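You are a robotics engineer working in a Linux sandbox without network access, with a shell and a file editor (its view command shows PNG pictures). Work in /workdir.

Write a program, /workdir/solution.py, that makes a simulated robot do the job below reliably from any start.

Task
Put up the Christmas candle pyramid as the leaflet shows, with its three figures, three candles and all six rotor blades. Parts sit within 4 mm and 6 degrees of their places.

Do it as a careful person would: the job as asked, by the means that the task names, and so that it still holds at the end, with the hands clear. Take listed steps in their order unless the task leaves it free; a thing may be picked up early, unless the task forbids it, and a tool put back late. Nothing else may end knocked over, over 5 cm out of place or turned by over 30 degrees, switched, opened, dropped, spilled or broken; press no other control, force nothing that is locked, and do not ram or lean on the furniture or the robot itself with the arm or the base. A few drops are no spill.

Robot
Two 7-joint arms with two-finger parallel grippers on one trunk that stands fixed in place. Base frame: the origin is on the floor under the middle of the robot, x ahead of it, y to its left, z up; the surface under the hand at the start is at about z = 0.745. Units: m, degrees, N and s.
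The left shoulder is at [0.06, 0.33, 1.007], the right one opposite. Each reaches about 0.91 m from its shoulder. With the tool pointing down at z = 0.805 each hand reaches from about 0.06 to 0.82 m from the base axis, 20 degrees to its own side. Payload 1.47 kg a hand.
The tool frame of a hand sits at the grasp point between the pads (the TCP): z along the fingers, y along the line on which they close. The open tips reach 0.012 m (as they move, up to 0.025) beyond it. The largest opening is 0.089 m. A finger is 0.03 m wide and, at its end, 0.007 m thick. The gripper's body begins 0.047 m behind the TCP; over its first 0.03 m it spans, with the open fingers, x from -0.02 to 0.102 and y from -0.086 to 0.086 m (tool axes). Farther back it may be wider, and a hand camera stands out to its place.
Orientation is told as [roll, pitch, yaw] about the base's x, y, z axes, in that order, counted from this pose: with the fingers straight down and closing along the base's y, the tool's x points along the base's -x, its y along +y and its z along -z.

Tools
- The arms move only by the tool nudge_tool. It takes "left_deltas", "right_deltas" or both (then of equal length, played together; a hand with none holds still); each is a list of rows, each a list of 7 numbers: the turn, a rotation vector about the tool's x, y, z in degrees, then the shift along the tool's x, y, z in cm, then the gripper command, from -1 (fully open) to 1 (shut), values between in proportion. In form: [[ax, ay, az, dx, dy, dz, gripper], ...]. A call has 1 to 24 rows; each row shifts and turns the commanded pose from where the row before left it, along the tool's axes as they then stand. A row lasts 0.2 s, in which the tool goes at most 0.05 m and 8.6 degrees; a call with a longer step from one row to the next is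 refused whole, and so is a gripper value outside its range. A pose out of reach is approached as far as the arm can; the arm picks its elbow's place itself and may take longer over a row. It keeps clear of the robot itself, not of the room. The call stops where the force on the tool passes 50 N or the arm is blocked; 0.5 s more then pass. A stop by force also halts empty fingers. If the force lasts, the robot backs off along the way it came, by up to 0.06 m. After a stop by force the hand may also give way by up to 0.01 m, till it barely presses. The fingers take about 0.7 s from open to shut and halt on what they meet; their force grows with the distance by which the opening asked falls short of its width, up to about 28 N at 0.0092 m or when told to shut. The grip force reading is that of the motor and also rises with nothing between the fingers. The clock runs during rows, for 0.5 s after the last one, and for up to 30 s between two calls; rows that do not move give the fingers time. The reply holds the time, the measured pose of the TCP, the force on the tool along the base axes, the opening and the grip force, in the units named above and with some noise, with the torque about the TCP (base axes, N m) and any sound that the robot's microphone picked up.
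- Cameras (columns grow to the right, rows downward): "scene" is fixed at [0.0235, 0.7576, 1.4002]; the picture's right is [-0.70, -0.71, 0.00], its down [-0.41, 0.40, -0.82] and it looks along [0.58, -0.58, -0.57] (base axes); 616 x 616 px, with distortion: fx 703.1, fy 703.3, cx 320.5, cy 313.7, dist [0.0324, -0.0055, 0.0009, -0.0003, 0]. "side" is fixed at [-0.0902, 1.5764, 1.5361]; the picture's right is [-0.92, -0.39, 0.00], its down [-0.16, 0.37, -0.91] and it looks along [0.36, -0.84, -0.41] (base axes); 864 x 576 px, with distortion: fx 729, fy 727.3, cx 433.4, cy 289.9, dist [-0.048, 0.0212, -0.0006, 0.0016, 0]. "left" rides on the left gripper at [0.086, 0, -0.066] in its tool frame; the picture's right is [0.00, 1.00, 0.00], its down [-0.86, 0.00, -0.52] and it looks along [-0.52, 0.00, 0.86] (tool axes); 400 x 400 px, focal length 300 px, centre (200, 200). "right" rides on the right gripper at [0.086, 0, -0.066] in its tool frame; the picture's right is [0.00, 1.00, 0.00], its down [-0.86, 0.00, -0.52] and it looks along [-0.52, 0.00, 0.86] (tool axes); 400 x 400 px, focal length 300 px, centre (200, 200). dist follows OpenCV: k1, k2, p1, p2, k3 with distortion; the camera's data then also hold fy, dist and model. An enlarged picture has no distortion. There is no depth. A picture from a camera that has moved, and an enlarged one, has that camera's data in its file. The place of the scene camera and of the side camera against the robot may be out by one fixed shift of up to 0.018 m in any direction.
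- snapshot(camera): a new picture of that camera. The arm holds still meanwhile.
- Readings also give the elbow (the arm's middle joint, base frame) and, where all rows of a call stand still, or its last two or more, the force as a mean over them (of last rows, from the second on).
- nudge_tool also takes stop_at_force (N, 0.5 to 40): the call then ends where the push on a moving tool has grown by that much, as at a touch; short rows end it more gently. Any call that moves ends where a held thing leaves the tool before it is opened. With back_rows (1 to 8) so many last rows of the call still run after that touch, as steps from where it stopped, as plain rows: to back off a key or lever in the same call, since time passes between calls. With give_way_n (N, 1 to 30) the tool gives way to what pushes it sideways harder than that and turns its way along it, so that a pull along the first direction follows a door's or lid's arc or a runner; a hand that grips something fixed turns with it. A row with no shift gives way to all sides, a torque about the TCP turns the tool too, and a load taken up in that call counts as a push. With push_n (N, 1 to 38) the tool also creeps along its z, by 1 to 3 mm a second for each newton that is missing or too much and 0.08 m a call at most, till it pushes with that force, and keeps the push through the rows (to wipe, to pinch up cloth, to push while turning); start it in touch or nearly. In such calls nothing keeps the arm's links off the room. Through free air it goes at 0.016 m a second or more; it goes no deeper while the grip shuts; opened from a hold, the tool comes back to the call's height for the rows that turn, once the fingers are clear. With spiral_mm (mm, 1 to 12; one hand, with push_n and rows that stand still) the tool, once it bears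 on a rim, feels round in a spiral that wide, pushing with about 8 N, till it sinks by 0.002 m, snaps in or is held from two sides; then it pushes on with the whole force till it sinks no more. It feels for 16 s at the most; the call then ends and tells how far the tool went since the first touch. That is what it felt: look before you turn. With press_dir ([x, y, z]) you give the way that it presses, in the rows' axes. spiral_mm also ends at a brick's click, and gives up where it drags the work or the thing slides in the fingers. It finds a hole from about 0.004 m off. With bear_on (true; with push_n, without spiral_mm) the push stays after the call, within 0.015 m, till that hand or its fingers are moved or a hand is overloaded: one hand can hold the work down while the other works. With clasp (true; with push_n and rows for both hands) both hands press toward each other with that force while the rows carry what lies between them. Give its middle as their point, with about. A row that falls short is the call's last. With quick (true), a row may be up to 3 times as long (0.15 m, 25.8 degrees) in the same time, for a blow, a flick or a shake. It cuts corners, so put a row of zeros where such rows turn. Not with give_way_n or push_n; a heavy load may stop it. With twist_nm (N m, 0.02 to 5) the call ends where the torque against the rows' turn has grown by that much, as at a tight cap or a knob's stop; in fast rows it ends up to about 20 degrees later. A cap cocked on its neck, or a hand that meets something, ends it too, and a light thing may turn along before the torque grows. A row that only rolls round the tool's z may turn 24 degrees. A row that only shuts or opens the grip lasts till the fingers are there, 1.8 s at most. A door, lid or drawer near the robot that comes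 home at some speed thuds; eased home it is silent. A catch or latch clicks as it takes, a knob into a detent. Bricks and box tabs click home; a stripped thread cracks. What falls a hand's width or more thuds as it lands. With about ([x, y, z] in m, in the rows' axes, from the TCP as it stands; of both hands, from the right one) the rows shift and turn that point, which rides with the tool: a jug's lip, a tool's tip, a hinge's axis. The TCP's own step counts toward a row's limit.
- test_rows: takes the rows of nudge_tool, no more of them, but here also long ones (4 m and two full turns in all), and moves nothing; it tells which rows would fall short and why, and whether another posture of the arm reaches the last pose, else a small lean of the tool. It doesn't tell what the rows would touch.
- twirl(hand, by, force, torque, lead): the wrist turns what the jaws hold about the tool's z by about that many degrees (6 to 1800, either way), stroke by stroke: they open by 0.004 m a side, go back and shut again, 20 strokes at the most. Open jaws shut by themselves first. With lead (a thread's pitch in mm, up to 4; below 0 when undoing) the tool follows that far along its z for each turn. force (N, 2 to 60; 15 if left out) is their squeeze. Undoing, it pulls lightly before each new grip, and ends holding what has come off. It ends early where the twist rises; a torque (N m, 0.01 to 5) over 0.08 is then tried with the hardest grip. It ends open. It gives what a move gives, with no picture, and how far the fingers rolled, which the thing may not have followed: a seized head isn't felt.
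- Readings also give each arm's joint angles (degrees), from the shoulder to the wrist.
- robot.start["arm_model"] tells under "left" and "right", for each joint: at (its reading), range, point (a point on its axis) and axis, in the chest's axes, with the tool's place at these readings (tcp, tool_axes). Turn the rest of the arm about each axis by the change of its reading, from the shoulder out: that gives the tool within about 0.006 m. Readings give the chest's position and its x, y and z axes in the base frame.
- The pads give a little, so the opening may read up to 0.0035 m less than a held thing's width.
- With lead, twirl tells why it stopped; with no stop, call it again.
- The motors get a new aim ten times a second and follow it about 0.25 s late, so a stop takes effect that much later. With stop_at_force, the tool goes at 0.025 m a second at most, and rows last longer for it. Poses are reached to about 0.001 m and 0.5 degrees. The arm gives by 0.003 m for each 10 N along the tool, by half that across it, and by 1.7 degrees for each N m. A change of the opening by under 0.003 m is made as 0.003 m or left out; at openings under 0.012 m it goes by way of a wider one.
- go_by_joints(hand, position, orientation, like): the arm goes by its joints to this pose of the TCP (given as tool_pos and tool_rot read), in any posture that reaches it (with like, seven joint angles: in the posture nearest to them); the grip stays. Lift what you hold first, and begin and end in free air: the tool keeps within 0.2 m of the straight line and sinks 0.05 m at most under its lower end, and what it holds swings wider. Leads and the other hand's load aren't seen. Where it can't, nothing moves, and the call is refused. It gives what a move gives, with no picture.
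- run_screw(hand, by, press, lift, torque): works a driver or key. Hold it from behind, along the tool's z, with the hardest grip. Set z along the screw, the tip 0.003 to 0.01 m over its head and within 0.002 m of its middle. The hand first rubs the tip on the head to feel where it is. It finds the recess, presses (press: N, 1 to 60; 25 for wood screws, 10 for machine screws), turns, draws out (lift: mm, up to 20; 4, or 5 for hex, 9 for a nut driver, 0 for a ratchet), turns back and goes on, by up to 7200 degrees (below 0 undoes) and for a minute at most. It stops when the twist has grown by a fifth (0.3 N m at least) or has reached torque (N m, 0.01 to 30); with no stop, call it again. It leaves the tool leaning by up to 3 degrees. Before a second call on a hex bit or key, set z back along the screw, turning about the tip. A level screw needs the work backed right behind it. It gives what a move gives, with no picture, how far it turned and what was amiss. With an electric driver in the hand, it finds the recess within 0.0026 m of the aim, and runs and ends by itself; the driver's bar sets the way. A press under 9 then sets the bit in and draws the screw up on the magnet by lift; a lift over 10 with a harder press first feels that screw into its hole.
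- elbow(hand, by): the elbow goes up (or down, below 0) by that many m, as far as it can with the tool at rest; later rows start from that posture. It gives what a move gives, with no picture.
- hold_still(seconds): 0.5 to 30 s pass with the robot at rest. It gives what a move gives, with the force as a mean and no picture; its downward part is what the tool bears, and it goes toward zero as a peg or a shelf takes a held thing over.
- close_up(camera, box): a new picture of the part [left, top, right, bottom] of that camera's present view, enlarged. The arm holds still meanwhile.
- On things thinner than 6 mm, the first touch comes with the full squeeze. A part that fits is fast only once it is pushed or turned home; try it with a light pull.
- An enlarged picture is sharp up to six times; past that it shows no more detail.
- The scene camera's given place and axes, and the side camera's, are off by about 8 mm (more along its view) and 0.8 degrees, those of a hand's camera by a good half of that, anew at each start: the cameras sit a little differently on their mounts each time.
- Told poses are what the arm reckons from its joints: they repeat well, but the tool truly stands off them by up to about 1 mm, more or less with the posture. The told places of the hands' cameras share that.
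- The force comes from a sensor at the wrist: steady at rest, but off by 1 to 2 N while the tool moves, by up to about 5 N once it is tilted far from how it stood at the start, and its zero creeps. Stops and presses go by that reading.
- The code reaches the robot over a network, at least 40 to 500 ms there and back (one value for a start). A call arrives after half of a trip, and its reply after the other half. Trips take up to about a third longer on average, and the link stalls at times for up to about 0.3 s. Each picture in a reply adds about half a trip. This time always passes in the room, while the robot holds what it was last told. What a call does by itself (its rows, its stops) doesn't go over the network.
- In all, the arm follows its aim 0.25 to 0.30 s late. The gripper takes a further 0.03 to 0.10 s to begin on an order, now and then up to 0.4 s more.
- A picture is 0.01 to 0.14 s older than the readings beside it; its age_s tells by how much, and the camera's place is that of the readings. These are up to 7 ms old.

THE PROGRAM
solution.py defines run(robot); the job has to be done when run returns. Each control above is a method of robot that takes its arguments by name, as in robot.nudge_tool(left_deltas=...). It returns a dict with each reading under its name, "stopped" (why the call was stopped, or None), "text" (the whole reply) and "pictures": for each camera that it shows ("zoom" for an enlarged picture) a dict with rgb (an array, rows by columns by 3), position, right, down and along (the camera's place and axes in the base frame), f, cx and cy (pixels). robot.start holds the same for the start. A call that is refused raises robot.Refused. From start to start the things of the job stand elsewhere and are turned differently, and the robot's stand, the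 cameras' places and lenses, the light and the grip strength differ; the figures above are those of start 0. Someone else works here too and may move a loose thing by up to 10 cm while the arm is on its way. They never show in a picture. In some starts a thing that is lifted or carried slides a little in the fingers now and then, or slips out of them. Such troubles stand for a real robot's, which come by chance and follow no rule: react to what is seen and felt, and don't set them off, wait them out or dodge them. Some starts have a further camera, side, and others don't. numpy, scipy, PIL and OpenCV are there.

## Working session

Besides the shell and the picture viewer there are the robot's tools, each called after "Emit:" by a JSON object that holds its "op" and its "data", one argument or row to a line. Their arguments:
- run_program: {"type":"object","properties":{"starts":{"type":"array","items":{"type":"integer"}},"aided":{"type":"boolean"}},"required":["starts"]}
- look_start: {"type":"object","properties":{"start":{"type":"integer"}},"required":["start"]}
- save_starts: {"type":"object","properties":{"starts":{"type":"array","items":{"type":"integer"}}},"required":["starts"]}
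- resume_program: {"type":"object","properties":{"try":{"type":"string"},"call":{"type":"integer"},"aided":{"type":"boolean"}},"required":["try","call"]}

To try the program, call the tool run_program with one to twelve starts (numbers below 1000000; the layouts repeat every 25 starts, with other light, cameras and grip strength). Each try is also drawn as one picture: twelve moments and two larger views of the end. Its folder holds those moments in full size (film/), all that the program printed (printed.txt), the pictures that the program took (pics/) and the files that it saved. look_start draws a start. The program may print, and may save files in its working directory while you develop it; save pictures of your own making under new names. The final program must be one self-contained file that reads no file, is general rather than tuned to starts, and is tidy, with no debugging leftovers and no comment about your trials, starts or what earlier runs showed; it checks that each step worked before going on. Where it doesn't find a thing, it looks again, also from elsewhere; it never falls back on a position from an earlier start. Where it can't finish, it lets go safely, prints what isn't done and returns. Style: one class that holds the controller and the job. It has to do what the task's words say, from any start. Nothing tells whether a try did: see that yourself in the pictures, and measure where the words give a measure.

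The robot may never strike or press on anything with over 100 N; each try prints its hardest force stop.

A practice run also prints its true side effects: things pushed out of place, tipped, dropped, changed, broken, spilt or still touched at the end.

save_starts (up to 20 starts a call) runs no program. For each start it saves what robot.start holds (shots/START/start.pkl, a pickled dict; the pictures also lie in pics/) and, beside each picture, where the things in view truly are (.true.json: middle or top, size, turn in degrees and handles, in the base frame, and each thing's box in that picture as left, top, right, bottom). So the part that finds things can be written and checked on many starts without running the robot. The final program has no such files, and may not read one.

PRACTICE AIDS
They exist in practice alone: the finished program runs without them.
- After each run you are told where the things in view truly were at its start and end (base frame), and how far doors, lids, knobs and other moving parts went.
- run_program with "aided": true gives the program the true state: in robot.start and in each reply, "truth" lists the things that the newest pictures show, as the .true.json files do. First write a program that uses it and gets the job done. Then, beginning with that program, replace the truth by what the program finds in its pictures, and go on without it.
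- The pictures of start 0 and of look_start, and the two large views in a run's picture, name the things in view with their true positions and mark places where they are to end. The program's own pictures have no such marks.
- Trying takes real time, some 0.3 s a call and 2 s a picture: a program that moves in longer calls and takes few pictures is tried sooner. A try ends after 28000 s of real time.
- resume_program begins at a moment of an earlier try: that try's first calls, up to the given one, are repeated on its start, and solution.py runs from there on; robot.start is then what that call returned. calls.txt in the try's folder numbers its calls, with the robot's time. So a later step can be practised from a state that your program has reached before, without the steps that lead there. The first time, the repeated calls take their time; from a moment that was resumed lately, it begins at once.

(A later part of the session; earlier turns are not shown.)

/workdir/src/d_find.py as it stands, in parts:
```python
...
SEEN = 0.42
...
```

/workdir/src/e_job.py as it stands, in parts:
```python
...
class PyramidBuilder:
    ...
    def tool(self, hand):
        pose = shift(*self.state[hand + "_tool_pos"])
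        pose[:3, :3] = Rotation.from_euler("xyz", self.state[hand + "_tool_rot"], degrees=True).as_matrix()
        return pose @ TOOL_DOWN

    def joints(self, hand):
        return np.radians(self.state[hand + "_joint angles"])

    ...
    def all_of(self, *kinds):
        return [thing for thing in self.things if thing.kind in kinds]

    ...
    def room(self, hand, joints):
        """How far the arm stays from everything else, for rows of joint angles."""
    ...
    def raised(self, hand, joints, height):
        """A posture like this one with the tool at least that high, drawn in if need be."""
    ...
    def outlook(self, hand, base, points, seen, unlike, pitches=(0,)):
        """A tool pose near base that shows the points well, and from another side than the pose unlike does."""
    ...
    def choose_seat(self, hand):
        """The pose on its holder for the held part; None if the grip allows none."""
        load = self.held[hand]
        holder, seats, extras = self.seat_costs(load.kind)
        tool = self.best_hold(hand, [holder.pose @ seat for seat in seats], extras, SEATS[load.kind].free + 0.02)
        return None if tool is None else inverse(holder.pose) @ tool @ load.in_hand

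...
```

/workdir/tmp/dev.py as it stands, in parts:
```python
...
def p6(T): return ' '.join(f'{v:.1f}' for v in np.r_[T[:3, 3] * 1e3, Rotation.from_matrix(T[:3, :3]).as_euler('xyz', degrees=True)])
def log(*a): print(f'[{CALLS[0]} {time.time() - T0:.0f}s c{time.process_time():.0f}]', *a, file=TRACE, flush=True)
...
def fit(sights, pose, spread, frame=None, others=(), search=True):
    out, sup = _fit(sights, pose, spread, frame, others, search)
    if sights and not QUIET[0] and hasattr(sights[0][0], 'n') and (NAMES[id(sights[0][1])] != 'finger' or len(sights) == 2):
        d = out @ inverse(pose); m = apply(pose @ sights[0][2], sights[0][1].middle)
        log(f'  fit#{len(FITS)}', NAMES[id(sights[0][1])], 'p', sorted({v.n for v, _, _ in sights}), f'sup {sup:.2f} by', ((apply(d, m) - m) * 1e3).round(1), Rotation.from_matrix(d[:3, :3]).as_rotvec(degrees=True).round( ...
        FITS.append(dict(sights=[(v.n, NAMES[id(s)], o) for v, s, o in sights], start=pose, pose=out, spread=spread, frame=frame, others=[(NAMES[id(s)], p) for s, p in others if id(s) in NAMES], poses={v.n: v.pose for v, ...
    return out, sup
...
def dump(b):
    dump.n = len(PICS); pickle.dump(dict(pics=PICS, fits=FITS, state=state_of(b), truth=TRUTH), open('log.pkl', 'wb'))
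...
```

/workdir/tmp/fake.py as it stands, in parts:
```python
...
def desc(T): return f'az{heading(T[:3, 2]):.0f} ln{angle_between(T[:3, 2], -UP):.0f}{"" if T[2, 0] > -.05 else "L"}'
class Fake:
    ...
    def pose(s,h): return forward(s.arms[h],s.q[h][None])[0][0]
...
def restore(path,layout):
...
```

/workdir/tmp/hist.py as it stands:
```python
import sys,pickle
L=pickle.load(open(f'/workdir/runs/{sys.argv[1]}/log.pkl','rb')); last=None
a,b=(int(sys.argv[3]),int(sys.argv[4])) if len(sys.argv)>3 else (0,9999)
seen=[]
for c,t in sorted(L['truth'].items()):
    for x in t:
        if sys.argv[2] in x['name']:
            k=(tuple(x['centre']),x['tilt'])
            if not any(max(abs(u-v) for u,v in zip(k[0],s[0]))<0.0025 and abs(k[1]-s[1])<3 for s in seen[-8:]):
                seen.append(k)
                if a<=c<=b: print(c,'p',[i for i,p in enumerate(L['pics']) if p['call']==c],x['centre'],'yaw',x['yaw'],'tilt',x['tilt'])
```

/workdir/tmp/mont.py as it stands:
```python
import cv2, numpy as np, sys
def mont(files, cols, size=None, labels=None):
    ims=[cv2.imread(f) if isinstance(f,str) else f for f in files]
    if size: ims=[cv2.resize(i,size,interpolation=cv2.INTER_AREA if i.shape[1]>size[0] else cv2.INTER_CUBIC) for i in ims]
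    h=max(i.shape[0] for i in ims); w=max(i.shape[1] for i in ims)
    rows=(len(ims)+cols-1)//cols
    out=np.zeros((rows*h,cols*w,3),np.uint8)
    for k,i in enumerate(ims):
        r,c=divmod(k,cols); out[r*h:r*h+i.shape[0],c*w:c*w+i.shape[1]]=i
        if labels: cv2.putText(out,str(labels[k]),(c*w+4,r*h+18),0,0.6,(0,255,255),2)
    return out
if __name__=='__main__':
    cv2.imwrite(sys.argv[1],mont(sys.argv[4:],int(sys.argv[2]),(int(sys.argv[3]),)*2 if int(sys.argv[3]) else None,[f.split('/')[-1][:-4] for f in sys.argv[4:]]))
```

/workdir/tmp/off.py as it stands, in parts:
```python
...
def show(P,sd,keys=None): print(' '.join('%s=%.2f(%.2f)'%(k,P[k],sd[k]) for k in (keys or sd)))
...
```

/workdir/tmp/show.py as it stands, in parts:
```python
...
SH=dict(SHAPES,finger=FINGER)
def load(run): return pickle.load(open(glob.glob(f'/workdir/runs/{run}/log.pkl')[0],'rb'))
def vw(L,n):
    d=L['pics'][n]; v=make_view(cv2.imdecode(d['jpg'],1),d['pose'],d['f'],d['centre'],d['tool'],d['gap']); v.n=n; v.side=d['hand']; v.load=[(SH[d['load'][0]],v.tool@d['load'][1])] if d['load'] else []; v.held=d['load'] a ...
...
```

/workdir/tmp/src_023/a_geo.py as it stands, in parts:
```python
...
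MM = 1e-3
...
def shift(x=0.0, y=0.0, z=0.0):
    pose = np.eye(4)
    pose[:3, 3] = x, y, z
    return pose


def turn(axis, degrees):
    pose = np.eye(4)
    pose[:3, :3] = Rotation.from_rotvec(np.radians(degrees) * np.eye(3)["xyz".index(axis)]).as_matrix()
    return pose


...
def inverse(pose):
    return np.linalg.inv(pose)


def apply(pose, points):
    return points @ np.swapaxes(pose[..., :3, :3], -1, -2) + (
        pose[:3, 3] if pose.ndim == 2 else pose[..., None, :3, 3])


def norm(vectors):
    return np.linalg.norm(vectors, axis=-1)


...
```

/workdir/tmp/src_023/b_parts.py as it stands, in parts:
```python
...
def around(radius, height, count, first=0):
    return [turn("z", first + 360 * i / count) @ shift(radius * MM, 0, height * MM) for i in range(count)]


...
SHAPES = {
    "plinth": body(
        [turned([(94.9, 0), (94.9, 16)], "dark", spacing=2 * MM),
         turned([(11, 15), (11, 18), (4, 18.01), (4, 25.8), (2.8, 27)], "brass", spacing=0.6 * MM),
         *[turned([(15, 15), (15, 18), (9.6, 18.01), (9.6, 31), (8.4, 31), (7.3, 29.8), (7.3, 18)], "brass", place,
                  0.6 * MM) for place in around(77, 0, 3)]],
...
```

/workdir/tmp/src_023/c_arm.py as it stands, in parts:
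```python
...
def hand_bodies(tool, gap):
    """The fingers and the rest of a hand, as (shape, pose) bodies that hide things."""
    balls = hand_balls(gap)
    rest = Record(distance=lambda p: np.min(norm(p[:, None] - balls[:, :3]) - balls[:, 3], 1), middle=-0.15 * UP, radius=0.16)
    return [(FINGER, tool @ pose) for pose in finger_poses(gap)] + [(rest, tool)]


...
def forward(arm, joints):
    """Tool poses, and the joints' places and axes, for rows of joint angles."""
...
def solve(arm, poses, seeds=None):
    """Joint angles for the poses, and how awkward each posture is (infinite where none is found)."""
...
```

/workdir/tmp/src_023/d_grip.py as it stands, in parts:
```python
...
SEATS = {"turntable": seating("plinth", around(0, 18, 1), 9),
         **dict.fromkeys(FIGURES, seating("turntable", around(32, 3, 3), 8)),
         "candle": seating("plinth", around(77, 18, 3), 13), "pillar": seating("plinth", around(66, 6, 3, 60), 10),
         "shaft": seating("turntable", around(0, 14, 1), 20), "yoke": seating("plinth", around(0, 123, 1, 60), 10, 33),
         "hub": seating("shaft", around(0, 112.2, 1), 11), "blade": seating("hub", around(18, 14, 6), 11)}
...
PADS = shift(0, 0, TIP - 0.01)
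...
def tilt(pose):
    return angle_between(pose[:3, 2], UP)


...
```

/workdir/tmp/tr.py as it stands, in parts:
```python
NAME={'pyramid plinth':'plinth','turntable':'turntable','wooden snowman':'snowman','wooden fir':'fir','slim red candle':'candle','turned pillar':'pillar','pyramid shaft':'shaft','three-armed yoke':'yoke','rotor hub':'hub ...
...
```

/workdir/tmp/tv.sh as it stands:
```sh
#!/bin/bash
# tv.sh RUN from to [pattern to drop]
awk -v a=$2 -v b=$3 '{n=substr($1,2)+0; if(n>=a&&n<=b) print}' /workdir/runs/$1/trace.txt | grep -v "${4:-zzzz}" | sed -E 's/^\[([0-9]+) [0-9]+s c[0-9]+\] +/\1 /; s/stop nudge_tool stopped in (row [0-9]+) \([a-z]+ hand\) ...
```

```bash
cd /workdir; cat tmp/o.py tmp/tr.py; grep -c MEASURED runs/02[2-6]*/trace.txt; grep -c 'SLID' runs/02[2-6]*/trace.txt; grep -c TAKE runs/02[2-6]*/trace.txt; grep MEASURED runs/02[2-6]*/trace.txt | sed -E 's/runs.//; s/.trace.txt:/ /; s/ [0-9]+s c[0-9]+\] +/ /'
```

```text
import sys,pickle,json,glob,time,os
sys.path.insert(0,'/workdir/tmp')
from mont import mont
for f in sorted(glob.glob('/workdir/src/*.py')): exec(compile(open(f).read(),f,'exec'))
def toview(d):
    if 'make_view' in globals(): return make_view(d['rgb'],d['pose'],d['f'],d['centre'],d['tool'],d['gap'])
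    return Record(rgb=d['rgb'],tone=cv2.GaussianBlur(np.log(d['rgb'].astype(np.float32)+25),(0,0),0.7),pose=d['pose'],f=d['f'],centre=d['centre'],tool=d['tool'],gap=d['gap'],hand=[(FINGER,d['tool']@p) for p in finger_poses(d['gap'])])
def draw(view,items,scale=1,others=(),im=None,col=(255,255,0)):
    if im is None: im=cv2.resize(view.rgb[...,::-1],None,fx=scale,fy=scale,interpolation=cv2.INTER_CUBIC)
    for sh,pose in items:
        p,w=visible_edges(view,sh,pose,others,1500)
        for u in (project(view,p)+.5)*scale-.5: cv2.circle(im,tuple(np.round(u*8).astype(int).tolist()),4,col,-1,cv2.LINE_AA,3)
    return im
def survey(s):
    D=pickle.load(open(f'runs/014_start{s}/log.pkl','rb')); return D,[toview(d) for d in D['log'] if d['f']<310]
STARTS=[25, 26, 27, 30, 31, 33, 36, 38, 40, 43, 46, 48]
def p6(T): return np.r_[T[:3,3]*1e3,Rotation.from_matrix(T[:3,:3]).as_euler('xyz',degrees=True)].round(2)
np.set_printoptions(suppress=True,linewidth=200)
NAME={'pyramid plinth':'plinth','turntable':'turntable','wooden snowman':'snowman','wooden fir':'fir','slim red candle':'candle','turned pillar':'pillar','pyramid shaft':'shaft','three-armed yoke':'yoke','rotor hub':'hub','rotor blade':'blade'}
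def truth(s):
    T={}
    for f in glob.glob(f'/workdir/shots/{s%25}/pics/*.true.json'):
        for t in json.load(open(f))['things']: T[(t['name'],tuple(t['centre']))]=t
    return [dict(t,kind=NAME[t['name']]) for t in T.values()]
runs/022_start50/trace.txt:12
runs/022_start52/trace.txt:0
runs/022_start61/trace.txt:0
runs/022_start70/trace.txt:0
runs/022_start71/trace.txt:0
runs/022_start73/trace.txt:9
runs/023_start52/trace.txt:2
runs/023_start61/trace.txt:0
runs/023_start64/trace.txt:9
runs/023_start70/trace.txt:9
runs/024_start64/trace.txt:0
runs/025_start64/trace.txt:0
runs/026_start28/trace.txt:6
runs/026_start32/trace.txt:7
runs/026_start41/trace.txt:8
runs/026_start86/trace.txt:6
runs/022_start50/trace.txt:14
runs/022_start52/trace.txt:0
runs/022_start61/trace.txt:0
runs/022_start70/trace.txt:0
runs/022_start71/trace.txt:0
runs/022_start73/trace.txt:6
runs/023_start52/trace.txt:3
runs/023_start61/trace.txt:0
runs/023_start64/trace.txt:11
runs/023_start70/trace.txt:12
runs/024_start64/trace.txt:0
runs/025_start64/trace.txt:0
runs/026_start28/trace.txt:10
runs/026_start32/trace.txt:10
runs/026_start41/trace.txt:9
runs/026_start86/trace.txt:9
runs/022_start50/trace.txt:22
runs/022_start52/trace.txt:0
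runs/022_start61/trace.txt:0
runs/022_start70/trace.txt:0
runs/022_start71/trace.txt:0
runs/022_start73/trace.txt:21
runs/023_start52/trace.txt:19
runs/023_start61/trace.txt:3
runs/023_start64/trace.txt:25
runs/023_start70/trace.txt:38
runs/024_start64/trace.txt:0
runs/025_start64/trace.txt:0
runs/026_start28/trace.txt:22
runs/026_start32/trace.txt:24
runs/026_start41/trace.txt:18
runs/026_start86/trace.txt:22
022_start50 [117 MEASURED 2 0.2 -0.8 -0.1 1.2 -0.2 5.8
022_start50 [175 MEASURED 2 1.2 0.7 -1.8 -0.2 -1.2 1.5
022_start50 [218 MEASURED 2 -1.0 -0.4 -2.9 0.2 -0.4 -0.9
022_start50 [263 MEASURED 2 -1.3 0.6 -1.6 -0.3 0.1 -0.2
022_start50 [303 MEASURED 2 3.4 1.0 3.0 6.2 -12.3 -0.5
022_start50 [337 MEASURED 2 -2.5 -0.2 -2.9 -5.8 10.2 -0.2
022_start50 [406 MEASURED 2 0.3 -1.7 -2.2 -0.2 0.3 0.2
022_start50 [531 MEASURED 2 -0.3 0.1 0.8 0.1 0.3 0.3
022_start50 [606 MEASURED 2 0.6 0.5 -3.0 2.4 1.7 -0.2
022_start50 [645 MEASURED 2 -1.2 -0.6 -0.3 0.1 -0.2 1.3
022_start50 [685 MEASURED 2 -0.0 0.7 0.5 0.6 4.7 -0.2
022_start50 [901 MEASURED 2 1.1 0.6 -0.8 0.7 -0.4 -0.6
022_start73 [445 MEASURED 2 0.5 -1.1 -0.0 -1.0 -1.7 -1.4
022_start73 [543 MEASURED 2 -1.4 -2.3 0.5 -1.1 2.4 0.4
022_start73 [646 MEASURED 2 -1.4 -1.1 -0.1 -0.3 0.4 0.1
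022_start73 [749 MEASURED 2 -0.1 0.4 -0.9 0.1 0.0 -0.1
022_start73 [788 MEASURED 2 -0.4 -0.3 -2.6 -2.7 1.4 0.4
022_start73 [857 MEASURED 1 0.6 1.4 -3.3 0.6 -2.2 -0.7
022_start73 [899 MEASURED 2 0.6 -1.5 -4.3 -0.7 2.1 0.8
022_start73 [971 MEASURED 2 -1.5 -1.4 -0.9 -0.2 5.7 0.8
022_start73 [1011 MEASURED 2 -1.1 -0.1 0.3 0.0 3.8 0.7
023_start52 [184 MEASURED 2 0.8 0.0 -4.6 -1.1 -1.2 1.1
023_start52 [727 MEASURED 2 1.3 -0.4 -0.1 -1.4 1.2 -0.9
023_start64 [142 MEASURED 2 0.8 0.4 -1.7 1.3 -2.9 -0.7
023_start64 [210 MEASURED 2 -1.4 -0.7 -0.2 0.1 -0.8 2.6
023_start64 [277 MEASURED 2 0.6 -0.2 1.3 0.0 -0.1 1.0
023_start64 [451 MEASURED 2 2.0 0.5 1.0 0.3 -0.6 0.1
023_start64 [614 MEASURED 2 -0.0 0.0 0.0 0.0 0.0 0.0
023_start64 [686 MEASURED 1 1.0 -1.2 -1.3 -5.3 -1.4 2.3
023_start64 [879 MEASURED 2 1.8 2.4 -4.8 3.6 -12.4 1.7
023_start64 [909 MEASURED 2 3.1 2.0 -9.3 3.3 -10.7 1.9
023_start64 [957 MEASURED 2 -0.6 2.6 2.6 3.7 4.8 0.0
023_start70 [113 MEASURED 2 1.4 -1.6 -0.2 -0.3 -0.8 0.4
023_start70 [152 MEASURED 2 -1.9 -1.8 -1.9 -0.6 0.5 -0.8
023_start70 [192 MEASURED 2 0.4 -0.7 -0.1 0.5 -2.5 -0.7
023_start70 [227 MEASURED 2 -1.1 1.0 -1.1 -0.5 0.5 0.0
023_start70 [367 MEASURED 2 -0.5 0.2 1.9 0.2 -0.1 0.2
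023_start70 [612 MEASURED 2 -3.1 -2.1 -1.5 -1.3 -0.1 0.0
023_start70 [656 MEASURED 2 0.7 -0.0 -0.3 -2.7 -2.7 -1.4
023_start70 [695 MEASURED 2 1.7 -0.1 2.9 0.4 -3.7 2.0
023_start70 [787 MEASURED 2 1.3 -0.0 -1.5 -0.1 2.8 -0.5
026_start28 [165 MEASURED 2 0.5 -0.5 -1.5 0.6 -1.0 -1.4
026_start28 [205 MEASURED 2 0.5 1.5 1.7 1.9 -2.3 -0.1
026_start28 [251 MEASURED 2 0.1 -0.8 0.2 -0.5 1.3 -0.8
026_start28 [514 MEASURED 2 -1.2 0.5 -1.0 0.5 0.6 -0.1
026_start28 [551 MEASURED 2 1.1 0.6 -0.9 -0.1 -0.5 -0.2
026_start28 [743 MEASURED 2 1.6 0.7 -1.1 1.1 -1.0 -0.1
026_start32 [182 MEASURED 2 -0.6 2.1 0.3 0.4 2.5 -0.0
026_start32 [232 MEASURED 2 -0.1 -1.0 0.2 -2.2 -1.7 0.3
026_start32 [296 MEASURED 2 0.3 -0.5 -2.6 -0.7 0.1 -0.3
026_start32 [627 MEASURED 2 -0.6 -0.3 -10.0 -0.6 -10.3 0.4
026_start32 [713 MEASURED 2 -0.1 -1.1 3.7 -0.6 3.1 1.9
026_start32 [746 MEASURED 2 1.7 -0.8 -1.3 -0.2 -0.4 0.8
026_start32 [806 MEASURED 2 -3.0 -0.1 -8.1 -0.4 4.7 0.2
026_start41 [110 MEASURED 2 1.9 0.1 0.9 -0.9 -1.1 0.9
026_start41 [185 MEASURED 2 0.4 0.4 -0.1 0.6 -2.6 -0.0
026_start41 [297 MEASURED 2 1.1 -0.6 -1.8 0.4 0.4 -0.3
026_start41 [517 MEASURED 2 0.8 0.3 0.1 -0.7 0.3 0.1
026_start41 [609 MEASURED 2 1.3 -0.1 -0.2 -0.7 -0.9 0.2
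026_start41 [659 MEASURED 2 -0.2 0.1 0.2 0.1 0.1 0.0
026_start41 [725 MEASURED 2 0.1 0.6 -0.1 -1.4 0.2 0.1
026_start41 [819 MEASURED 2 -0.7 -1.4 -4.5 0.1 -2.3 0.1
026_start86 [165 MEASURED 2 -0.2 0.7 -2.1 -0.9 -1.4 0.5
026_start86 [207 MEASURED 2 0.4 -0.4 0.2 1.4 -1.1 -0.3
026_start86 [313 MEASURED 2 -0.4 1.1 -1.7 0.2 0.2 0.4
026_start86 [683 MEASURED 2 -0.6 2.3 -0.3 3.5 2.3 1.1
026_start86 [717 MEASURED 2 2.5 -1.0 -1.6 -4.9 -4.5 -1.9
026_start86 [762 MEASURED 2 4.0 -1.0 -2.8 2.2 -2.6 0.5
```

```bash
cd /workdir; cat > tmp/gset.py <<'E'
exec(open('tmp/show.py').read().split("if __name__")[0]); exec(open('tmp/tr.py').read())
# cases for the grip check: own close-up, side view, gripped, true centre
MID={'turntable':17,'fir':30,'snowman':29,'candle':27.4,'pillar':63.5,'shaft':61.7,'hub':23.5}
cases=[]
for run in sorted(os.listdir('runs')):
    if run<'017' or not os.path.exists(f'runs/{run}/log.pkl'): continue
    L=load(run); P=L['pics']
    if not L.get('truth'): continue
    for n,d in enumerate(P):
        if not d['load'] or not n or d['f']<310 or P[n-1]['f']>310 or not P[n-1]['load'] or norm((P[n-1]['tool']-d['tool'])[:3,3])>1e-3: continue
        m=n
        while P[m-1]['load'] or (P[m-1]['hand']!=d['hand'] and P[m-2]['load']): m-=1
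        kind,ih=P[m]['load']; mid=np.array([0,0,MID[kind]*MM]) if kind in MID else SHAPES[kind].middle
        est=apply(d['tool']@ih,mid)
        ts=[t for c in (d['call'],d['call']-1) for t in L['truth'].get(c,[]) if NAME.get(t['name'])==kind and norm(np.array(t['centre'])-est)<0.025]
        side=None
        if n+1<len(P) and P[n+1]['hand']!=d['hand']:
            side=dict(P[n+1])
        cases.append(dict(run=run,n=n,kind=kind,gripped=ih,own=d,side=side,mid=mid,true=np.array(ts[0]['centre']) if ts else None,tilt=ts[0]['tilt'] if ts else None,first=m==n-1,
             miss=None if not ts else (np.array(ts[0]['centre'])-est)*1e3, dt=None if not ts else ts[0]['tilt']-tilt(d['tool']@ih)))
pickle.dump(cases,open('tmp/gset.pkl','wb'))
print(len(cases),sum(c['true'] is not None for c in cases),sum(c['side'] is not None and c['true'] is not None for c in cases))
for c in cases:
    if c['true'] is not None and c['kind']!='yoke' and (norm(c['miss'])>2 or abs(c['dt'])>3): print(c['run'],c['n'],c['kind'],c['miss'].round(1),round(c['dt'],1),c['first'],c['side'] is not None)
for k in SEATS:
    m=np.array([c['miss'] for c in cases if c['kind']==k and c['true'] is not None]); print(k,len(m),m.mean(0).round(1),m.std(0).round(1))
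E
OMP_NUM_THREADS=1 python3 tmp/gset.py
```

```text
Traceback (most recent call last):
  File "/workdir/tmp/gset.py", line 7, in <module>
    L=load(run); P=L['pics']
  File "<string>", line 3, in load
EOFError: Ran out of input
```

```bash
cd /workdir; sed -i "s/if run<'017' or not os.path.exists(f'runs\/{run}\/log.pkl'): continue/if run<'017' or not os.path.exists(f'runs\/{run}\/log.pkl') or not os.path.getsize(f'runs\/{run}\/log.pkl'): continue/" tmp/gset.py; OMP_NUM_THREADS=1 python3 tmp/gset.py; df -h /workdir | tail -1
```

```text
176 137 48
022_start50 26 turntable [0.8 1.8 0.6] 0.8 True True
022_start50 58 candle [ 1.1  2.2 -0.1] 0.2 True True
022_start50 133 blade [-0.9  0.5 -3.4] 3.7 True True
022_start50 145 blade [ 0.1 -0.1 -2.3] 2.8 True False
022_start73 166 blade [ 0.6  0.2 -3.6] -1.8 True True
023_start52 48 snowman [ 1.1  0.4 -2.2] -0.2 True False
023_start52 111 hub [-2.4  0.1  0.2] -0.5 True False
023_start64 26 turntable [-0.8 -1.9  0.8] 0.0 True False
023_start70 34 fir [-0.3 -2.  -0.9] 1.1 True True
023_start70 42 fir [ 1.4 -1.6  1.6] 1.3 True True
023_start70 79 pillar [-2.2 -0.3  1. ] -0.1 True True
023_start70 131 blade [ 2.   1.5 -0.4] 0.1 True True
026_start28 37 snowman [ 0.6  2.5 -1.3] -1.1 True True
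026_start28 96 pillar [-2.2  0.1  1.5] 1.1 True False
026_start28 118 hub [-1.8 -1.6  0. ] -0.5 True True
026_start28 128 blade [-1.6 -1.1 -0.6] -0.3 True False
026_start32 40 snowman [-0.9 -1.9 -0.1] 1.6 True True
026_start32 63 candle [ 0.1 -0.4 -2.2] -0.3 True True
026_start32 151 blade [0.8 0.2 2.3] 0.8 True True
026_start32 183 blade [ 0.9 -0.   3.9] 166.6 True False
026_start41 26 turntable [-2.5 -2.   0.8] -0.4 True True
026_start41 41 fir [ 0.4 -1.9  1.4] -0.9 True True
026_start41 56 candle [ 0.3 -2.1 -0.9] -1.1 True False
026_start41 71 candle [ 1.4 -2.8 -1.4] -1.2 True False
026_start41 85 pillar [-1.8 -0.   1.3] 0.3 True False
026_start41 117 hub [1.  1.3 1.3] 0.6 True False
026_start86 51 fir [-1.9 -0.   0.7] -0.3 True False
026_start86 80 pillar [-2.2 -0.2  0.6] -0.1 True False
turntable 10 [-0.6  0.2  0.6] [0.8 1.2 0.5]
snowman 10 [-0.   0.1 -0.4] [0.7 1.1 0.9]
fir 19 [-0.2 -0.3  0.5] [0.7 0.7 0.8]
candle 29 [-0.1 -0.1  0.2] [0.7 1.1 0.9]
pillar 28 [-0.7  0.   1.3] [0.8 0.4 0.3]
shaft 9 [-0.2  0.2  0.1] [0.6 0.3 0.3]
yoke 1 [-0.9 -0.8 -0.7] [0. 0. 0.]
hub 9 [-0.4  0.   0.4] [1.1 1.1 0.6]
blade 22 [-0.1  0.  -0.4] [0.9 0.7 1.6]
/dev/vda        252G  3.5G   78G   5% /
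```

```bash
cd /workdir; cat > tmp/gt.py <<'E'
exec(open('tmp/show.py').read().split("if __name__")[0])
C=[c for c in pickle.load(open('tmp/gset.pkl','rb')) if c['true'] is not None and c['kind']!='yoke' and abs(c['dt'])<30]
def mk(d): return vw({'pics':[d]},0)
def views_of(c):
    own=mk(c['own']); own.load=[]; out=[own]
    if c['side']:
        v=mk(c['side']); screens=hand_bodies(own.tool,own.gap); v.hand=v.hand+screens; v.load=[(SH[c['kind']],own.tool@c['gripped'])]
        e,s=fit([(v,*f) for f in screens[:2]],np.eye(4),(2,2,2,.1,.1,.1)); v.pose=inverse(e)@v.pose; v.load=[]
        if s>.7*SEEN: out.append(v)
    return out
def err(c,pose): return norm(c['true']-apply(pose,c['mid']))*1e3, abs(c['tilt']-tilt(pose))
def apart(shape,a,b): return np.sqrt(np.mean(norm(apply(a,shape.skin[::20])-apply(b,shape.skin[::20]))**2))*1e3
if __name__=='__main__':
  R=[]; rng=np.random.default_rng(1)
  for c in C:
    V=views_of(c); sh=SH[c['kind']]; tool=V[0].tool; pivot=tool@PADS; S=[(v,sh,np.eye(4)) for v in V]; row=dict(kind=c['kind'],n=len(V),id=(c['run'],c['n']))
    for name,g in (('ok',tool@c['gripped']),('drop',shift(0,0,.004)@tool@c['gripped']),('rot',pivot@turn('y',rng.choice([-8,8]))@inverse(pivot)@tool@c['gripped'])):
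        r={'none':(g,0)}
        r['own']=fit(S[:1],g,(0.5,0.4,0.5,1.5,1,1.5),pivot)
        r['wide']=fit(S[:1],g,(5,.5,5,2,12,2),pivot)
        r['mid']=fit(S[:1],g,(2,.5,2,1.5,5,1.5),pivot)
        if len(V)>1:
            r['two0']=fit(S,g,(0.5,0.4,0.5,1.5,1,1.5),pivot)
            r['two']=fit(S,g,(2,.5,2,1.5,5,1.5),pivot)
            r['twow']=fit(S,g,(4,.5,4,1.5,8,1.5),pivot)
        row[name]={k:(*err(c,p),s,apart(sh,p,g)) for k,(p,s) in r.items()}
    R.append(row)
  pickle.dump(R,open('tmp/gt.pkl','wb'))
E
time OMP_NUM_THREADS=1 python3 tmp/gt.py; cat > tmp/gt2.py <<'E'
import pickle,numpy as np
np.set_printoptions(suppress=True,linewidth=200,precision=2)
R=pickle.load(open('tmp/gt.pkl','rb'))
for case in ('ok','drop','rot'):
    for k in ('none','own','mid','wide','two0','two','twow'):
        a=np.array([r[case][k] for r in R if r['n']>1]); print(case,k,len(a),'pos',np.percentile(a[:,0],[50,90,100]),'tilt',np.percentile(a[:,1],[50,90,100]),'sup',np.percentile(a[:,2],[0,10,50]),'moved',np.percentile(a[:,3],[50,90,100]))
    for k in ('none','own','mid','wide'):
        a=np.array([r[case][k] for r in R]); d=a[:,2]-np.array([r[case]['own'][2] for r in R]); print(' all',case,k,len(a),'pos',np.percentile(a[:,0],[50,90,100]),'tilt',np.percentile(a[:,1],[50,90,100]),'sup',np.percentile(a[:,2],[0,10,50]),'gain',np.percentile(d,[10,50,75,90,100]))
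E
python3 tmp/gt2.py
```

```text
ok none 46 pos [1.55 2.58 3.7 ] tilt [0.64 2.07 3.75] sup [0. 0. 0.] moved [0. 0. 0.]
ok own 46 pos [1.47 2.74 3.46] tilt [0.74 2.11 2.44] sup [0.14 0.23 0.49] moved [0.97 1.4  1.97]
ok mid 46 pos [2.12 3.09 3.66] tilt [0.44 1.57 4.68] sup [0.49 0.57 0.72] moved [1.93 3.3  4.6 ]
ok wide 46 pos [2.18 3.64 9.52] tilt [0.43 1.84 5.29] sup [0.45 0.56 0.73] moved [2.16 4.54 8.74]
ok two0 46 pos [1.05 2.48 3.14] tilt [0.47 1.59 3.05] sup [0.26 0.35 0.5 ] moved [1.08 1.66 2.34]
ok two 46 pos [1.13 2.17 3.67] tilt [0.36 1.14 2.39] sup [0.38 0.45 0.61] moved [1.91 2.68 4.56]
ok twow 46 pos [1.15 2.59 3.67] tilt [0.37 1.69 3.77] sup [0.38 0.45 0.62] moved [1.93 2.95 5.41]
 all ok none 135 pos [1.43 2.35 3.7 ] tilt [0.3  1.78 3.75] sup [0. 0. 0.] gain [-0.82 -0.64 -0.57 -0.33 -0.14]
 all ok own 135 pos [1.5  2.3  3.46] tilt [0.36 1.73 2.8 ] sup [0.14 0.33 0.64] gain [0. 0. 0. 0. 0.]
 all ok mid 135 pos [1.79 2.7  3.8 ] tilt [0.29 1.27 4.68] sup [0.49 0.58 0.73] gain [-0.01  0.03  0.09  0.33  0.64]
 all ok wide 135 pos [1.96 3.33 9.52] tilt [ 0.34  1.57 10.31] sup [0.45 0.58 0.73] gain [-0.02  0.02  0.11  0.34  0.68]
drop none 46 pos [4.   5.65 7.67] tilt [0.64 2.07 3.75] sup [0. 0. 0.] moved [0. 0. 0.]
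drop own 46 pos [3.97 5.72 7.73] tilt [0.82 2.11 2.49] sup [0.11 0.14 0.35] moved [0.71 1.3  1.76]
drop mid 46 pos [2.18 3.69 7.75] tilt [1.21 5.01 8.86] sup [0.19 0.25 0.6 ] moved [3.36 5.3  6.21]
drop wide 46 pos [2.16 3.74 7.39] tilt [ 1.    4.22 10.61] sup [0.19 0.46 0.7 ] moved [ 5.29  6.59 11.08]
drop two0 46 pos [3.77 5.74 8.1 ] tilt [0.93 2.17 3.54] sup [0.12 0.18 0.27] moved [0.82 1.38 2.81]
drop two 46 pos [1.08 2.27 6.53] tilt [0.42 1.56 3.38] sup [0.29 0.39 0.56] moved [4.22 5.86 6.66]
drop twow 46 pos [1.13 2.47 3.65] tilt [0.4  1.57 2.54] sup [0.38 0.45 0.6 ] moved [4.64 6.44 9.01]
 all drop none 135 pos [3.79 5.07 7.67] tilt [0.3  1.78 3.75] sup [0. 0. 0.] gain [-0.61 -0.42 -0.29 -0.18 -0.1 ]
 all drop own 135 pos [3.64 5.09 7.73] tilt [0.72 2.01 3.2 ] sup [0.1  0.18 0.42] gain [0. 0. 0. 0. 0.]
 all drop mid 135 pos [1.85 3.28 7.75] tilt [0.67 3.   8.86] sup [0.19 0.39 0.63] gain [0.01 0.17 0.32 0.46 0.71]
 all drop wide 135 pos [1.8  3.55 8.34] tilt [ 0.44  2.62 10.61] sup [0.19 0.53 0.72] gain [0.04 0.26 0.42 0.52 0.71]
rot none 46 pos [2.62 7.04 9.3 ] tilt [ 8.    9.85 10.13] sup [0. 0. 0.] moved [0. 0. 0.]
rot own 46 pos [2.64 6.93 9.07] tilt [ 7.69  9.59 10.53] sup [0.12 0.18 0.3 ] moved [0.77 1.33 1.73]
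rot mid 46 pos [ 2.36  4.61 14.4 ] tilt [ 1.48  4.45 16.14] sup [0.31 0.43 0.65] moved [3.55 5.29 6.84]
rot wide 46 pos [ 2.18  4.02 14.04] tilt [ 0.59  3.51 10.84] sup [0.38 0.52 0.72] moved [4.24 8.35 9.4 ]
rot two0 46 pos [2.49 6.99 9.4 ] tilt [ 7.56  9.22 10.39] sup [0.13 0.2  0.29] moved [0.92 1.33 2.  ]
rot two 46 pos [1.17 2.88 3.87] tilt [ 0.46  3.27 10.73] sup [0.38 0.4  0.59] moved [4.02 8.12 9.87]
rot twow 46 pos [1.17 2.92 6.95] tilt [0.39 2.15 6.06] sup [0.37 0.42 0.6 ] moved [4.31 8.12 9.96]
 all rot none 135 pos [2.97 6.54 9.3 ] tilt [ 7.96  8.89 10.84] sup [0. 0. 0.] gain [-0.56 -0.31 -0.25 -0.19 -0.12]
 all rot own 135 pos [3.11 6.76 9.07] tilt [ 7.64  8.95 10.53] sup [0.12 0.19 0.31] gain [0. 0. 0. 0. 0.]
 all rot mid 135 pos [ 1.99  4.33 14.4 ] tilt [ 0.8   4.25 16.14] sup [0.28 0.42 0.68] gain [0.08 0.32 0.45 0.53 0.7 ]
 all rot wide 135 pos [ 2.04  4.6  14.04] tilt [ 0.5   3.38 10.84] sup [0.32 0.49 0.71] gain [0.13 0.34 0.45 0.54 0.7 ]
real	3m25.451s
user	3m12.804s
sys	0m12.599s
```

```bash
cd /workdir; W=200 tmp/tv.sh 026_start32 620 2000 'touch\|stop nudge\|appraise\|lifted\|letgo\|fit#\|dF' | head -90; ls runs/026_start32 | grep ck | tr '\n' ' '
```

```text
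627 MEASURED 2 -0.6 -0.3 -10.0 -0.6 -10.3 0.4
632 insert az-15 lean55 seat 686.2 12.1 902.8 0.4 0.1 165.9 from -0.2 0.4 15.5 0.1 -0.1 -0.2 F [ 0.3 -0.6 0.6]
635 inserted True 0.5 0.4 -10.0 0.1 -0.1 -0.1 F [-0.5 -0.5 1.2]
635 pecks [[0.9, -0.3, -4.9], [0.5, 0.4, -10.0]]
638 VERIFIED blade True
638 TAKE blade 683.1 -289.2 765.2 -1.0 2.7 -89.8 right cost 3.3 w9 az-91 lean32 
664 insert az-16 lean43 seat 717.7 3.7 904.9 -0.9 -6.5 -14.3 from 0.6 0.4 15.9 -0.0 0.0 -0.2 F [ 0.1 -0.9 0.9]
668 inserted True 0.7 0.3 -3.1 0.1 0.0 -0.1 F [ 0.4 -0.9 4.6]
668 pecks [[0.7, -0.9, -1.8], [0.7, 0.3, -3.1]]
671 VERIFIED blade True
671 SPIN -30 right cost 2.0 az16 lean31
684 spun 701.9 8.0 888.7 -0.8 -0.6 15.8
684 TAKE blade 749.5 -289.3 764.4 -0.7 2.2 -90.0 right cost 4.9 w9 az91 lean37 
703 SLID?
713 MEASURED 2 -0.1 -1.1 3.7 -0.6 3.1 1.9
713 SETBACK in place : the blade can't be set in with this grip
713 PUTDOWN blade
720 TAKE blade 596.8 -65.4 756.8 -32.0 10.0 -179.9 right cost 4.6 w9 az32 lean54 
738 SLID?
746 MEASURED 2 1.7 -0.8 -1.3 -0.2 -0.4 0.8
751 insert az75 lean36 seat 697.4 -9.7 902.8 -0.1 0.2 -104.3 from -0.2 0.0 15.0 -0.1 -0.1 -0.1 F [-0.4 -0.5 0.7]
754 inserted True -0.9 1.4 0.2 0.3 0.6 -0.2 F [-0.1 -0.6 6.4]
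754 pecks [[-0.4, 0.3, 0.5], [-0.9, 1.4, 0.2]]
757 VERIFIED blade True
757 SPIN 90 right cost 3.2 az-37 lean27
778 spun 703.7 5.3 889.4 4.2 -2.0 106.1
778 TAKE blade 749.3 -167.5 765.5 -1.1 2.6 -90.0 right cost 3.3 w9 az91 lean48 
798 SLID?
806 MEASURED 2 -3.0 -0.1 -8.1 -0.4 4.7 0.2
811 insert az-13 lean35 seat 687.5 10.6 904.7 -0.1 -4.8 165.7 from 0.1 -0.3 15.9 -0.2 -0.2 -0.2 F [ 0.1 -0.4 0.6]
815 inserted True 0.7 -1.0 -2.2 -0.3 0.2 -0.2 F [-0.7 0. 5.6]
815 pecks [[1.3, -0.7, -1.5], [0.7, -1.0, -2.2]]
818 CHECK ROTOR
828 LOOK AGAIN blade
839 LOSE blade
839 SETBACK in look_again : the blade is not where it should be
839 SEARCH ['blade'] 1
851 racks []
851 detect blade [175, 177] [(0.24, 540, 17, 752, 49)]
851 ENTER [('blade', 0.24, 540, 17, 752, 49)] 
851 TAKE blade 539.9 16.8 751.5 -48.0 -12.2 -11.6 right cost 6.9 w13 az-113 lean18 STOP 582.8 35.9 758.4 -32.0 10.0 135.0
865 PUTDOWN blade
875 TAKE blade 583.1 36.0 763.1 -31.9 10.0 135.2 left cost 2.6 w9 az-20 lean62 
895 REFUSED go_by_joints it found no way there; nothing moved {'position': [0.652, -0.044, 1.1], 'orientation': [-12.511, 59.651, 130.408], 'like': [36.993, 13.918, -0.489, 107.067, 37.9, -1.795, -44.
907 SLID?
908 insert az-19 lean39 seat 688.0 10.0 905.1 -0.3 -5.7 164.6 from -0.2 0.2 15.4 0.2 -0.1 0.2 F [ 0.5 -0.3 -0.8]
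911 inserted True -0.0 0.6 -2.7 0.2 0.2 0.2 F [ 0.2 -0.2 3.3]
911 pecks [[-0.1, 1.0, 1.2], [-0.0, 0.6, -2.7]]
912 SOUND ['heard: thud']
914 CHECK ROTOR
924 LOOK AGAIN blade
935 LOSE blade
935 SETBACK in look_again : the blade is not where it should be
935 SEARCH ['blade'] 1
947 racks []
947 detect blade [191, 193] [(0.36, 525, 25, 757, 33), (0.1, 524, 32, 768, 27)]
947 ENTER [('blade', 0.36, 525, 25, 757, 33)] 
947 SPIN 90 left cost 3.0 az-86 lean27
964 spun 704.0 4.5 890.4 4.8 -2.5 -166.2
964 SPIN 30 right cost 2.7 az5 lean28
981 spun 703.8 7.0 889.1 4.7 -3.7 -137.1
981 TAKE blade 525.3 25.2 757.1 -33.2 -0.4 -5.9 left cost 3.3 w9 az-34 lean54 
997 SETBACK in move : the left arm found no free way
997 SETBACK in move : the left arm found no free way
997 SETBACK in move : the left arm found no free way
997 SETBACK in move : the left arm found no free way
997 PUTDOWN blade
1002 TAKE blade 525.4 25.5 755.4 -32.8 -1.5 -5.8 left cost 5.6 w9 az-43 lean48 
1013 SETBACK in move : the left arm found no free way
1013 SETBACK in move : the left arm found no free way
1013 SETBACK in move : the left arm found no free way
1013 PUTDOWN blade
1021 ENOUGH
1021 end
ck1002.pkl ck1013.pkl ck115.pkl ck131.pkl ck152.pkl ck164.pkl ck202.pkl ck218.pkl ck244.pkl ck259.pkl ck274.pkl ck28.pkl ck285.pkl ck308.pkl ck321.pkl ck339.pkl ck355.pkl ck373.pkl ck386.pkl ck409.pkl ck421.pkl ck439.pkl ck450.pkl ck469.pkl ck483.pkl ck499.pkl ck514.pkl ck531.pkl ck547.pkl ck563.pkl ck576.pkl ck597.pkl ck611.pkl ck638.pkl ck652.pkl ck671.pkl ck684.pkl ck699.pkl ck713.pkl ck720.pkl ck731.pkl ck757.pkl ck778.pkl ck791.pkl ck83.pkl ck839.pkl ck851.pkl ck865.pkl ck875.pkl ck893.pkl ck935.pkl ck947.pkl ck96.pkl ck964.pkl ck981.pkl ck997.pkl 
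```

```bash
cd /workdir; cat > tmp/t5.py <<'E'
exec(open('tmp/fake.py').read())
r,b=restore('runs/026_start32/ck997.pkl',32)
h='left'; load=b.held[h]; print(p6(b.tool(h)),np.degrees(b.joints(h)).round(), 'other',p6(b.tool('right')))
seat=b.choose_seat(h); holder=b.all_of('hub')[0]
def hover(x): return holder.pose@seat@shift(0,0,.011+x)@inverse(load.in_hand)
mouth=(holder.pose@seat@np.array(around(8,11,8)))[:,:3,3]
P=b.outlook(h,hover(.035),mouth,[holder],hover(.01),(0,-25,25)); print(p6(P),desc(P))
g=solve(b.arms[h],P)[0][0]; print(np.degrees(g).round())
start=b.joints(h); fl=forward(b.arms[h],np.array([start,g]))[0][:,2,3].min()
for rise in (0,.09,.18,.24,.32):
    stops=[start,b.raised(h,start,fl+rise),b.raised(h,g,fl+rise),g]
    print(rise,[np.degrees(s).round().tolist() for s in stops[1:3]])
    for a,c in zip(stops,stops[1:]):
        path=np.linspace(a,c,12); print('   ',(b.room(h,path)*1e3).round(), (forward(b.arms[h],path)[0][:,2,3]*1e3).round()[[0,5,11]])
E
OMP_NUM_THREADS=1 python3 tmp/t5.py
```

```text
[530.35  41.39 810.79 136.79 -37.84  23.19] [ 28.  32.   2. 143.  -4. -50.  41.] other [ 404.33 -490.75 1106.99 -179.99  -15.05  -25.01]
[656.54  17.84 981.27 178.56 -50.91 -75.94] az-78 ln51
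[ 14.  25.   4.  95.  61.  49. -97.]
0 [[28.0, 32.0, 2.0, 143.0, -4.0, -50.0, 41.0], [14.0, 25.0, 4.0, 95.0, 61.0, 49.0, -97.0]]
    [20. 20. 20. 20. 20. 20. 20. 20. 20. 20. 20. 20.] [811. 811. 811.]
    [20. -2. -4.  4. -4. -4. -7. -7. -3. -7. -4. 28.] [811. 814. 981.]
    [28. 28. 28. 28. 28. 28. 28. 28. 28. 28. 28. 28.] [981. 981. 981.]
0.09 [[27.0, 14.0, 2.0, 147.0, -5.0, -36.0, 43.0], [14.0, 25.0, 4.0, 95.0, 61.0, 49.0, -97.0]]
    [20. 19. 18. 18. 21. 24. 28. 27. 26. 22. 16.  9.] [811. 853. 901.]
    [ 9. -3. -6.  5. 16. 18. 10.  5. -3. -7. -1. 28.] [901. 881. 981.]
    [28. 28. 28. 28. 28. 28. 28. 28. 28. 28. 28. 28.] [981. 981. 981.]
0.18 [[25.0, -2.0, 1.0, 145.0, -17.0, -19.0, 54.0], [14.0, 24.0, 4.0, 95.0, 60.0, 49.0, -96.0]]
    [20. 15. 14. 23. 29. 23. 10. -1. 11. 27. 30. 30.] [811. 894. 991.]
    [30. 30. 30. 26. 11. -0. -3. -4. -4. -2. 15. 30.] [991. 955. 991.]
    [30. 30. 30. 30. 30. 30. 30. 30. 30. 30. 29. 28.] [991. 987. 981.]
0.24 [[46.0, -10.0, -12.0, 142.0, 9.0, -7.0, 30.0], [13.0, 21.0, 4.0, 91.0, 55.0, 54.0, -89.0]]
    [20. 15. 18. 12.  8. -1. 13. 30. 30. 30. 30. 30.] [ 811.  922. 1051.]
    [30. 30. 30. 30. 30. 30. 30. 30. 30. 30. 30. 30.] [1051. 1024. 1051.]
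    [30. 30. 30. 30. 30. 30. 30. 30. 30. 30. 30. 28.] [1051. 1020.  981.]
0.32 [[34.0, -16.0, -2.0, 134.0, 6.0, 7.0, 34.0], [13.0, 20.0, 4.0, 81.0, 50.0, 61.0, -79.0]]
    [20. 11. 16.  8. -1. 17. 30. 30. 30. 30. 30. 30.] [ 811.  951. 1131.]
    [30. 30. 30. 30. 30. 30. 30. 30. 30. 30. 30. 30.] [1131. 1113. 1131.]
    [30. 30. 30. 30. 30. 30. 30. 30. 30. 30. 30. 28.] [1131. 1065.  981.]
```

```bash
cd /workdir; W=200 tmp/tv.sh 026_start32 839 1005 'touch\|stop nudge\|appraise\|lifted\|letgo\|dF\|fit#.* hub\|finger' | grep fit; python3 tmp/hist.py 026_start32 blade 810 1100
```

```text
839 fit#568 blade p [173, 174] sup 0.19 by [0.9 1.7 0.5] [-3.5 -2. 5.6] -> 688.7 16.9 908.1 2.1 1.3 169.0
851 fit#569 frame tray p [175, 176, 177] sup 0.84 by [-0.9 -0.3 0.8] [-0.1 0.1 0.1] -> 649.9 275.0 745.5 -0.2 0.1 0.0
851 fit#570 blade tray p [175, 176, 177] sup 0.87 by [-2.2 0.5 0.3] [0.1 0.1 0.2] -> 648.8 -274.7 745.0 0.2 -0.1 0.2
857 fit#571 blade p [178] sup 0.80 by [-1.9 -1.5 -0.2] [-1.1 1. -0.4] -> 537.8 15.5 751.9 -49.3 -11.5 -11.7
857 fit#572 blade p [178] sup 0.79 by [-0.8 0.1 0. ] [-0.5 1.6 -0.1] -> 536.7 15.6 755.3 -50.1 -9.9 -11.7
859 fit#573 blade p [178, 179] sup 0.78 by [ 1.7 -0.1 -4.3] [ 1. -2.8 0.2] -> 538.9 15.5 749.0 -48.5 -12.5 -11.8
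885 fit#574 blade p [180] sup 0.70 by [-1.3 0.7 -1.9] [-1.4 -0.3 4.9] -> 584.3 39.8 762.0 -31.1 11.2 140.3
885 fit#575 blade p [180] sup 0.70 by [ 0.1 0.3 -0. ] [1.7 0.1 0.6] -> 584.7 40.4 760.0 -32.4 10.0 140.7
887 fit#576 blade p [180, 181] sup 0.78 by [ 2.8 -0.9 -5.1] [1.4 2.4 0.4] -> 587.9 39.6 752.7 -32.0 7.3 141.2
903 fit#591 blade p [183] sup 0.72 by [-0.1 -1.3 -0.3] [-0.4 -0.1 1.6] -> 737.8 42.1 951.7 -0.5 -5.1 165.1
903 fit#592 blade p [183] sup 0.78 by [ 0.9 -1.7 1.4] [-2. -3.2 1.4] -> 739.1 41.3 956.1 0.3 -1.7 164.9
907 fit#594 blade p [185] sup 0.60 by [ 0.2 1. -0. ] [ 2.4 -0.7 1.1] -> 689.0 10.7 922.2 -3.2 -5.8 164.3
907 fit#595 blade p [185] sup 0.76 by [2.7 0.6 4.7] [2.4 0.1 0.6] -> 691.3 10.0 926.4 -3.0 -6.5 163.8
914 fit#611 blade p [186] sup 0.11 by [-0.5 -2. 0.2] [ 2.4 -0.5 1.8] -> 688.1 9.7 905.6 -4.2 -2.1 165.2
924 fit#626 blade p [187, 188] sup 0.79 by [ 0.1 -0.1 -0.2] [-0.9 0.2 -0. ] -> 709.9 -13.2 901.8 -5.6 7.4 -77.2
924 fit#627 blade p [187, 188] sup 0.82 by [ 0.3 0. -0.4] [ 0.5 -1.7 -0. ] -> 701.9 22.5 904.8 3.7 1.5 103.0
924 fit#628 blade p [187, 188] sup 0.90 by [-0.4 -0. 0.6] [-0.9 -0.1 -0.1] -> 692.2 -7.7 905.1 -4.5 1.7 -136.9
924 fit#629 blade p [187, 188] sup 0.84 by [-0.2 0.1 0.6] [ 0.4 -0.1 0.3] -> 719.0 17.2 902.8 5.8 6.6 43.7
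924 fit#630 blade p [187, 188] sup 0.77 by [ 0.1 -0. -0.6] [ 0.2 0. -0.6] -> 723.4 -0.4 901.6 0.7 10.9 -17.0
924 fit#631 blade p [187, 188] sup 0.17 by [-0.2 -0.1 -0.1] [-0.3 -1. -0.3] -> 688.5 9.6 905.3 -0.7 -0.8 162.7
935 fit#646 blade p [189, 190] sup 0.21 by [ 1.3 -2.8 -1.3] [ 0.3 4.4 -2.5] -> 688.5 5.4 900.4 0.2 -6.0 160.5
947 fit#647 frame tray p [191, 192, 193] sup 0.91 by [ 0.5 0.4 -0.7] [-0. 0. -0.1] -> 650.4 275.4 744.8 -0.2 0.1 -0.0
947 fit#648 frame tray p [191, 192, 193] sup 0.92 by [-0.1 -0. -0. ] [0. 0.1 0. ] -> 650.2 275.4 745.3 -0.2 0.2 -0.0
947 fit#649 blade tray p [191, 192, 193] sup 0.88 by [ 0. 0. -0.2] [ 0. 0. -0.1] -> 648.8 -274.7 744.9 0.3 -0.1 0.0
947 fit#650 blade tray p [191, 192, 193] sup 0.88 by [-0.1 0.2 -0. ] [-0. 0. -0.] -> 648.8 -274.5 745.3 0.3 -0.0 0.0
988 fit#656 blade p [198] sup 0.97 by [-0.1 1.1 -0.4] [-1.2 -0.2 -0.1] -> 525.2 26.3 756.4 -34.3 -0.8 -6.0
988 fit#657 blade p [198] sup 0.97 by [-0. -0.3 -0. ] [-0.2 -0.2 0.1] -> 525.2 25.9 755.8 -34.5 -1.0 -5.9
991 fit#658 blade p [198, 199] sup 0.93 by [-0.2 -0.2 -0.2] [ 1.7 -0.7 0.1] -> 524.9 25.7 755.1 -32.8 -1.5 -5.8
1005 fit#659 blade p [200] sup 0.88 by [-0.3 1.1 0.1] [-1.7 0.1 0.3] -> 525.1 26.2 755.5 -34.4 -1.6 -5.4
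810 p [169] [0.645, 0.022, 0.941] yaw 165.0 tilt 11
818 p [170] [0.583, 0.014, 0.764] yaw -12.0 tilt 129
885 p [180] [0.551, 0.065, 0.753] yaw 142.0 tilt 148
885 p [180] [0.766, -0.012, 0.897] yaw -15.0 tilt 10
902 p [182] [0.695, 0.055, 0.963] yaw 164.0 tilt 172
905 p [184] [0.615, 0.034, 0.94] yaw 163.0 tilt 171
907 p [185] [0.648, 0.023, 0.935] yaw 163.0 tilt 172
914 p [186] [0.57, 0.022, 0.759] yaw -6.0 tilt 32
971 p [196] [0.722, 0.069, 0.897] yaw 74.0 tilt 10
988 p [198] [0.688, 0.07, 0.898] yaw 104.0 tilt 10
```

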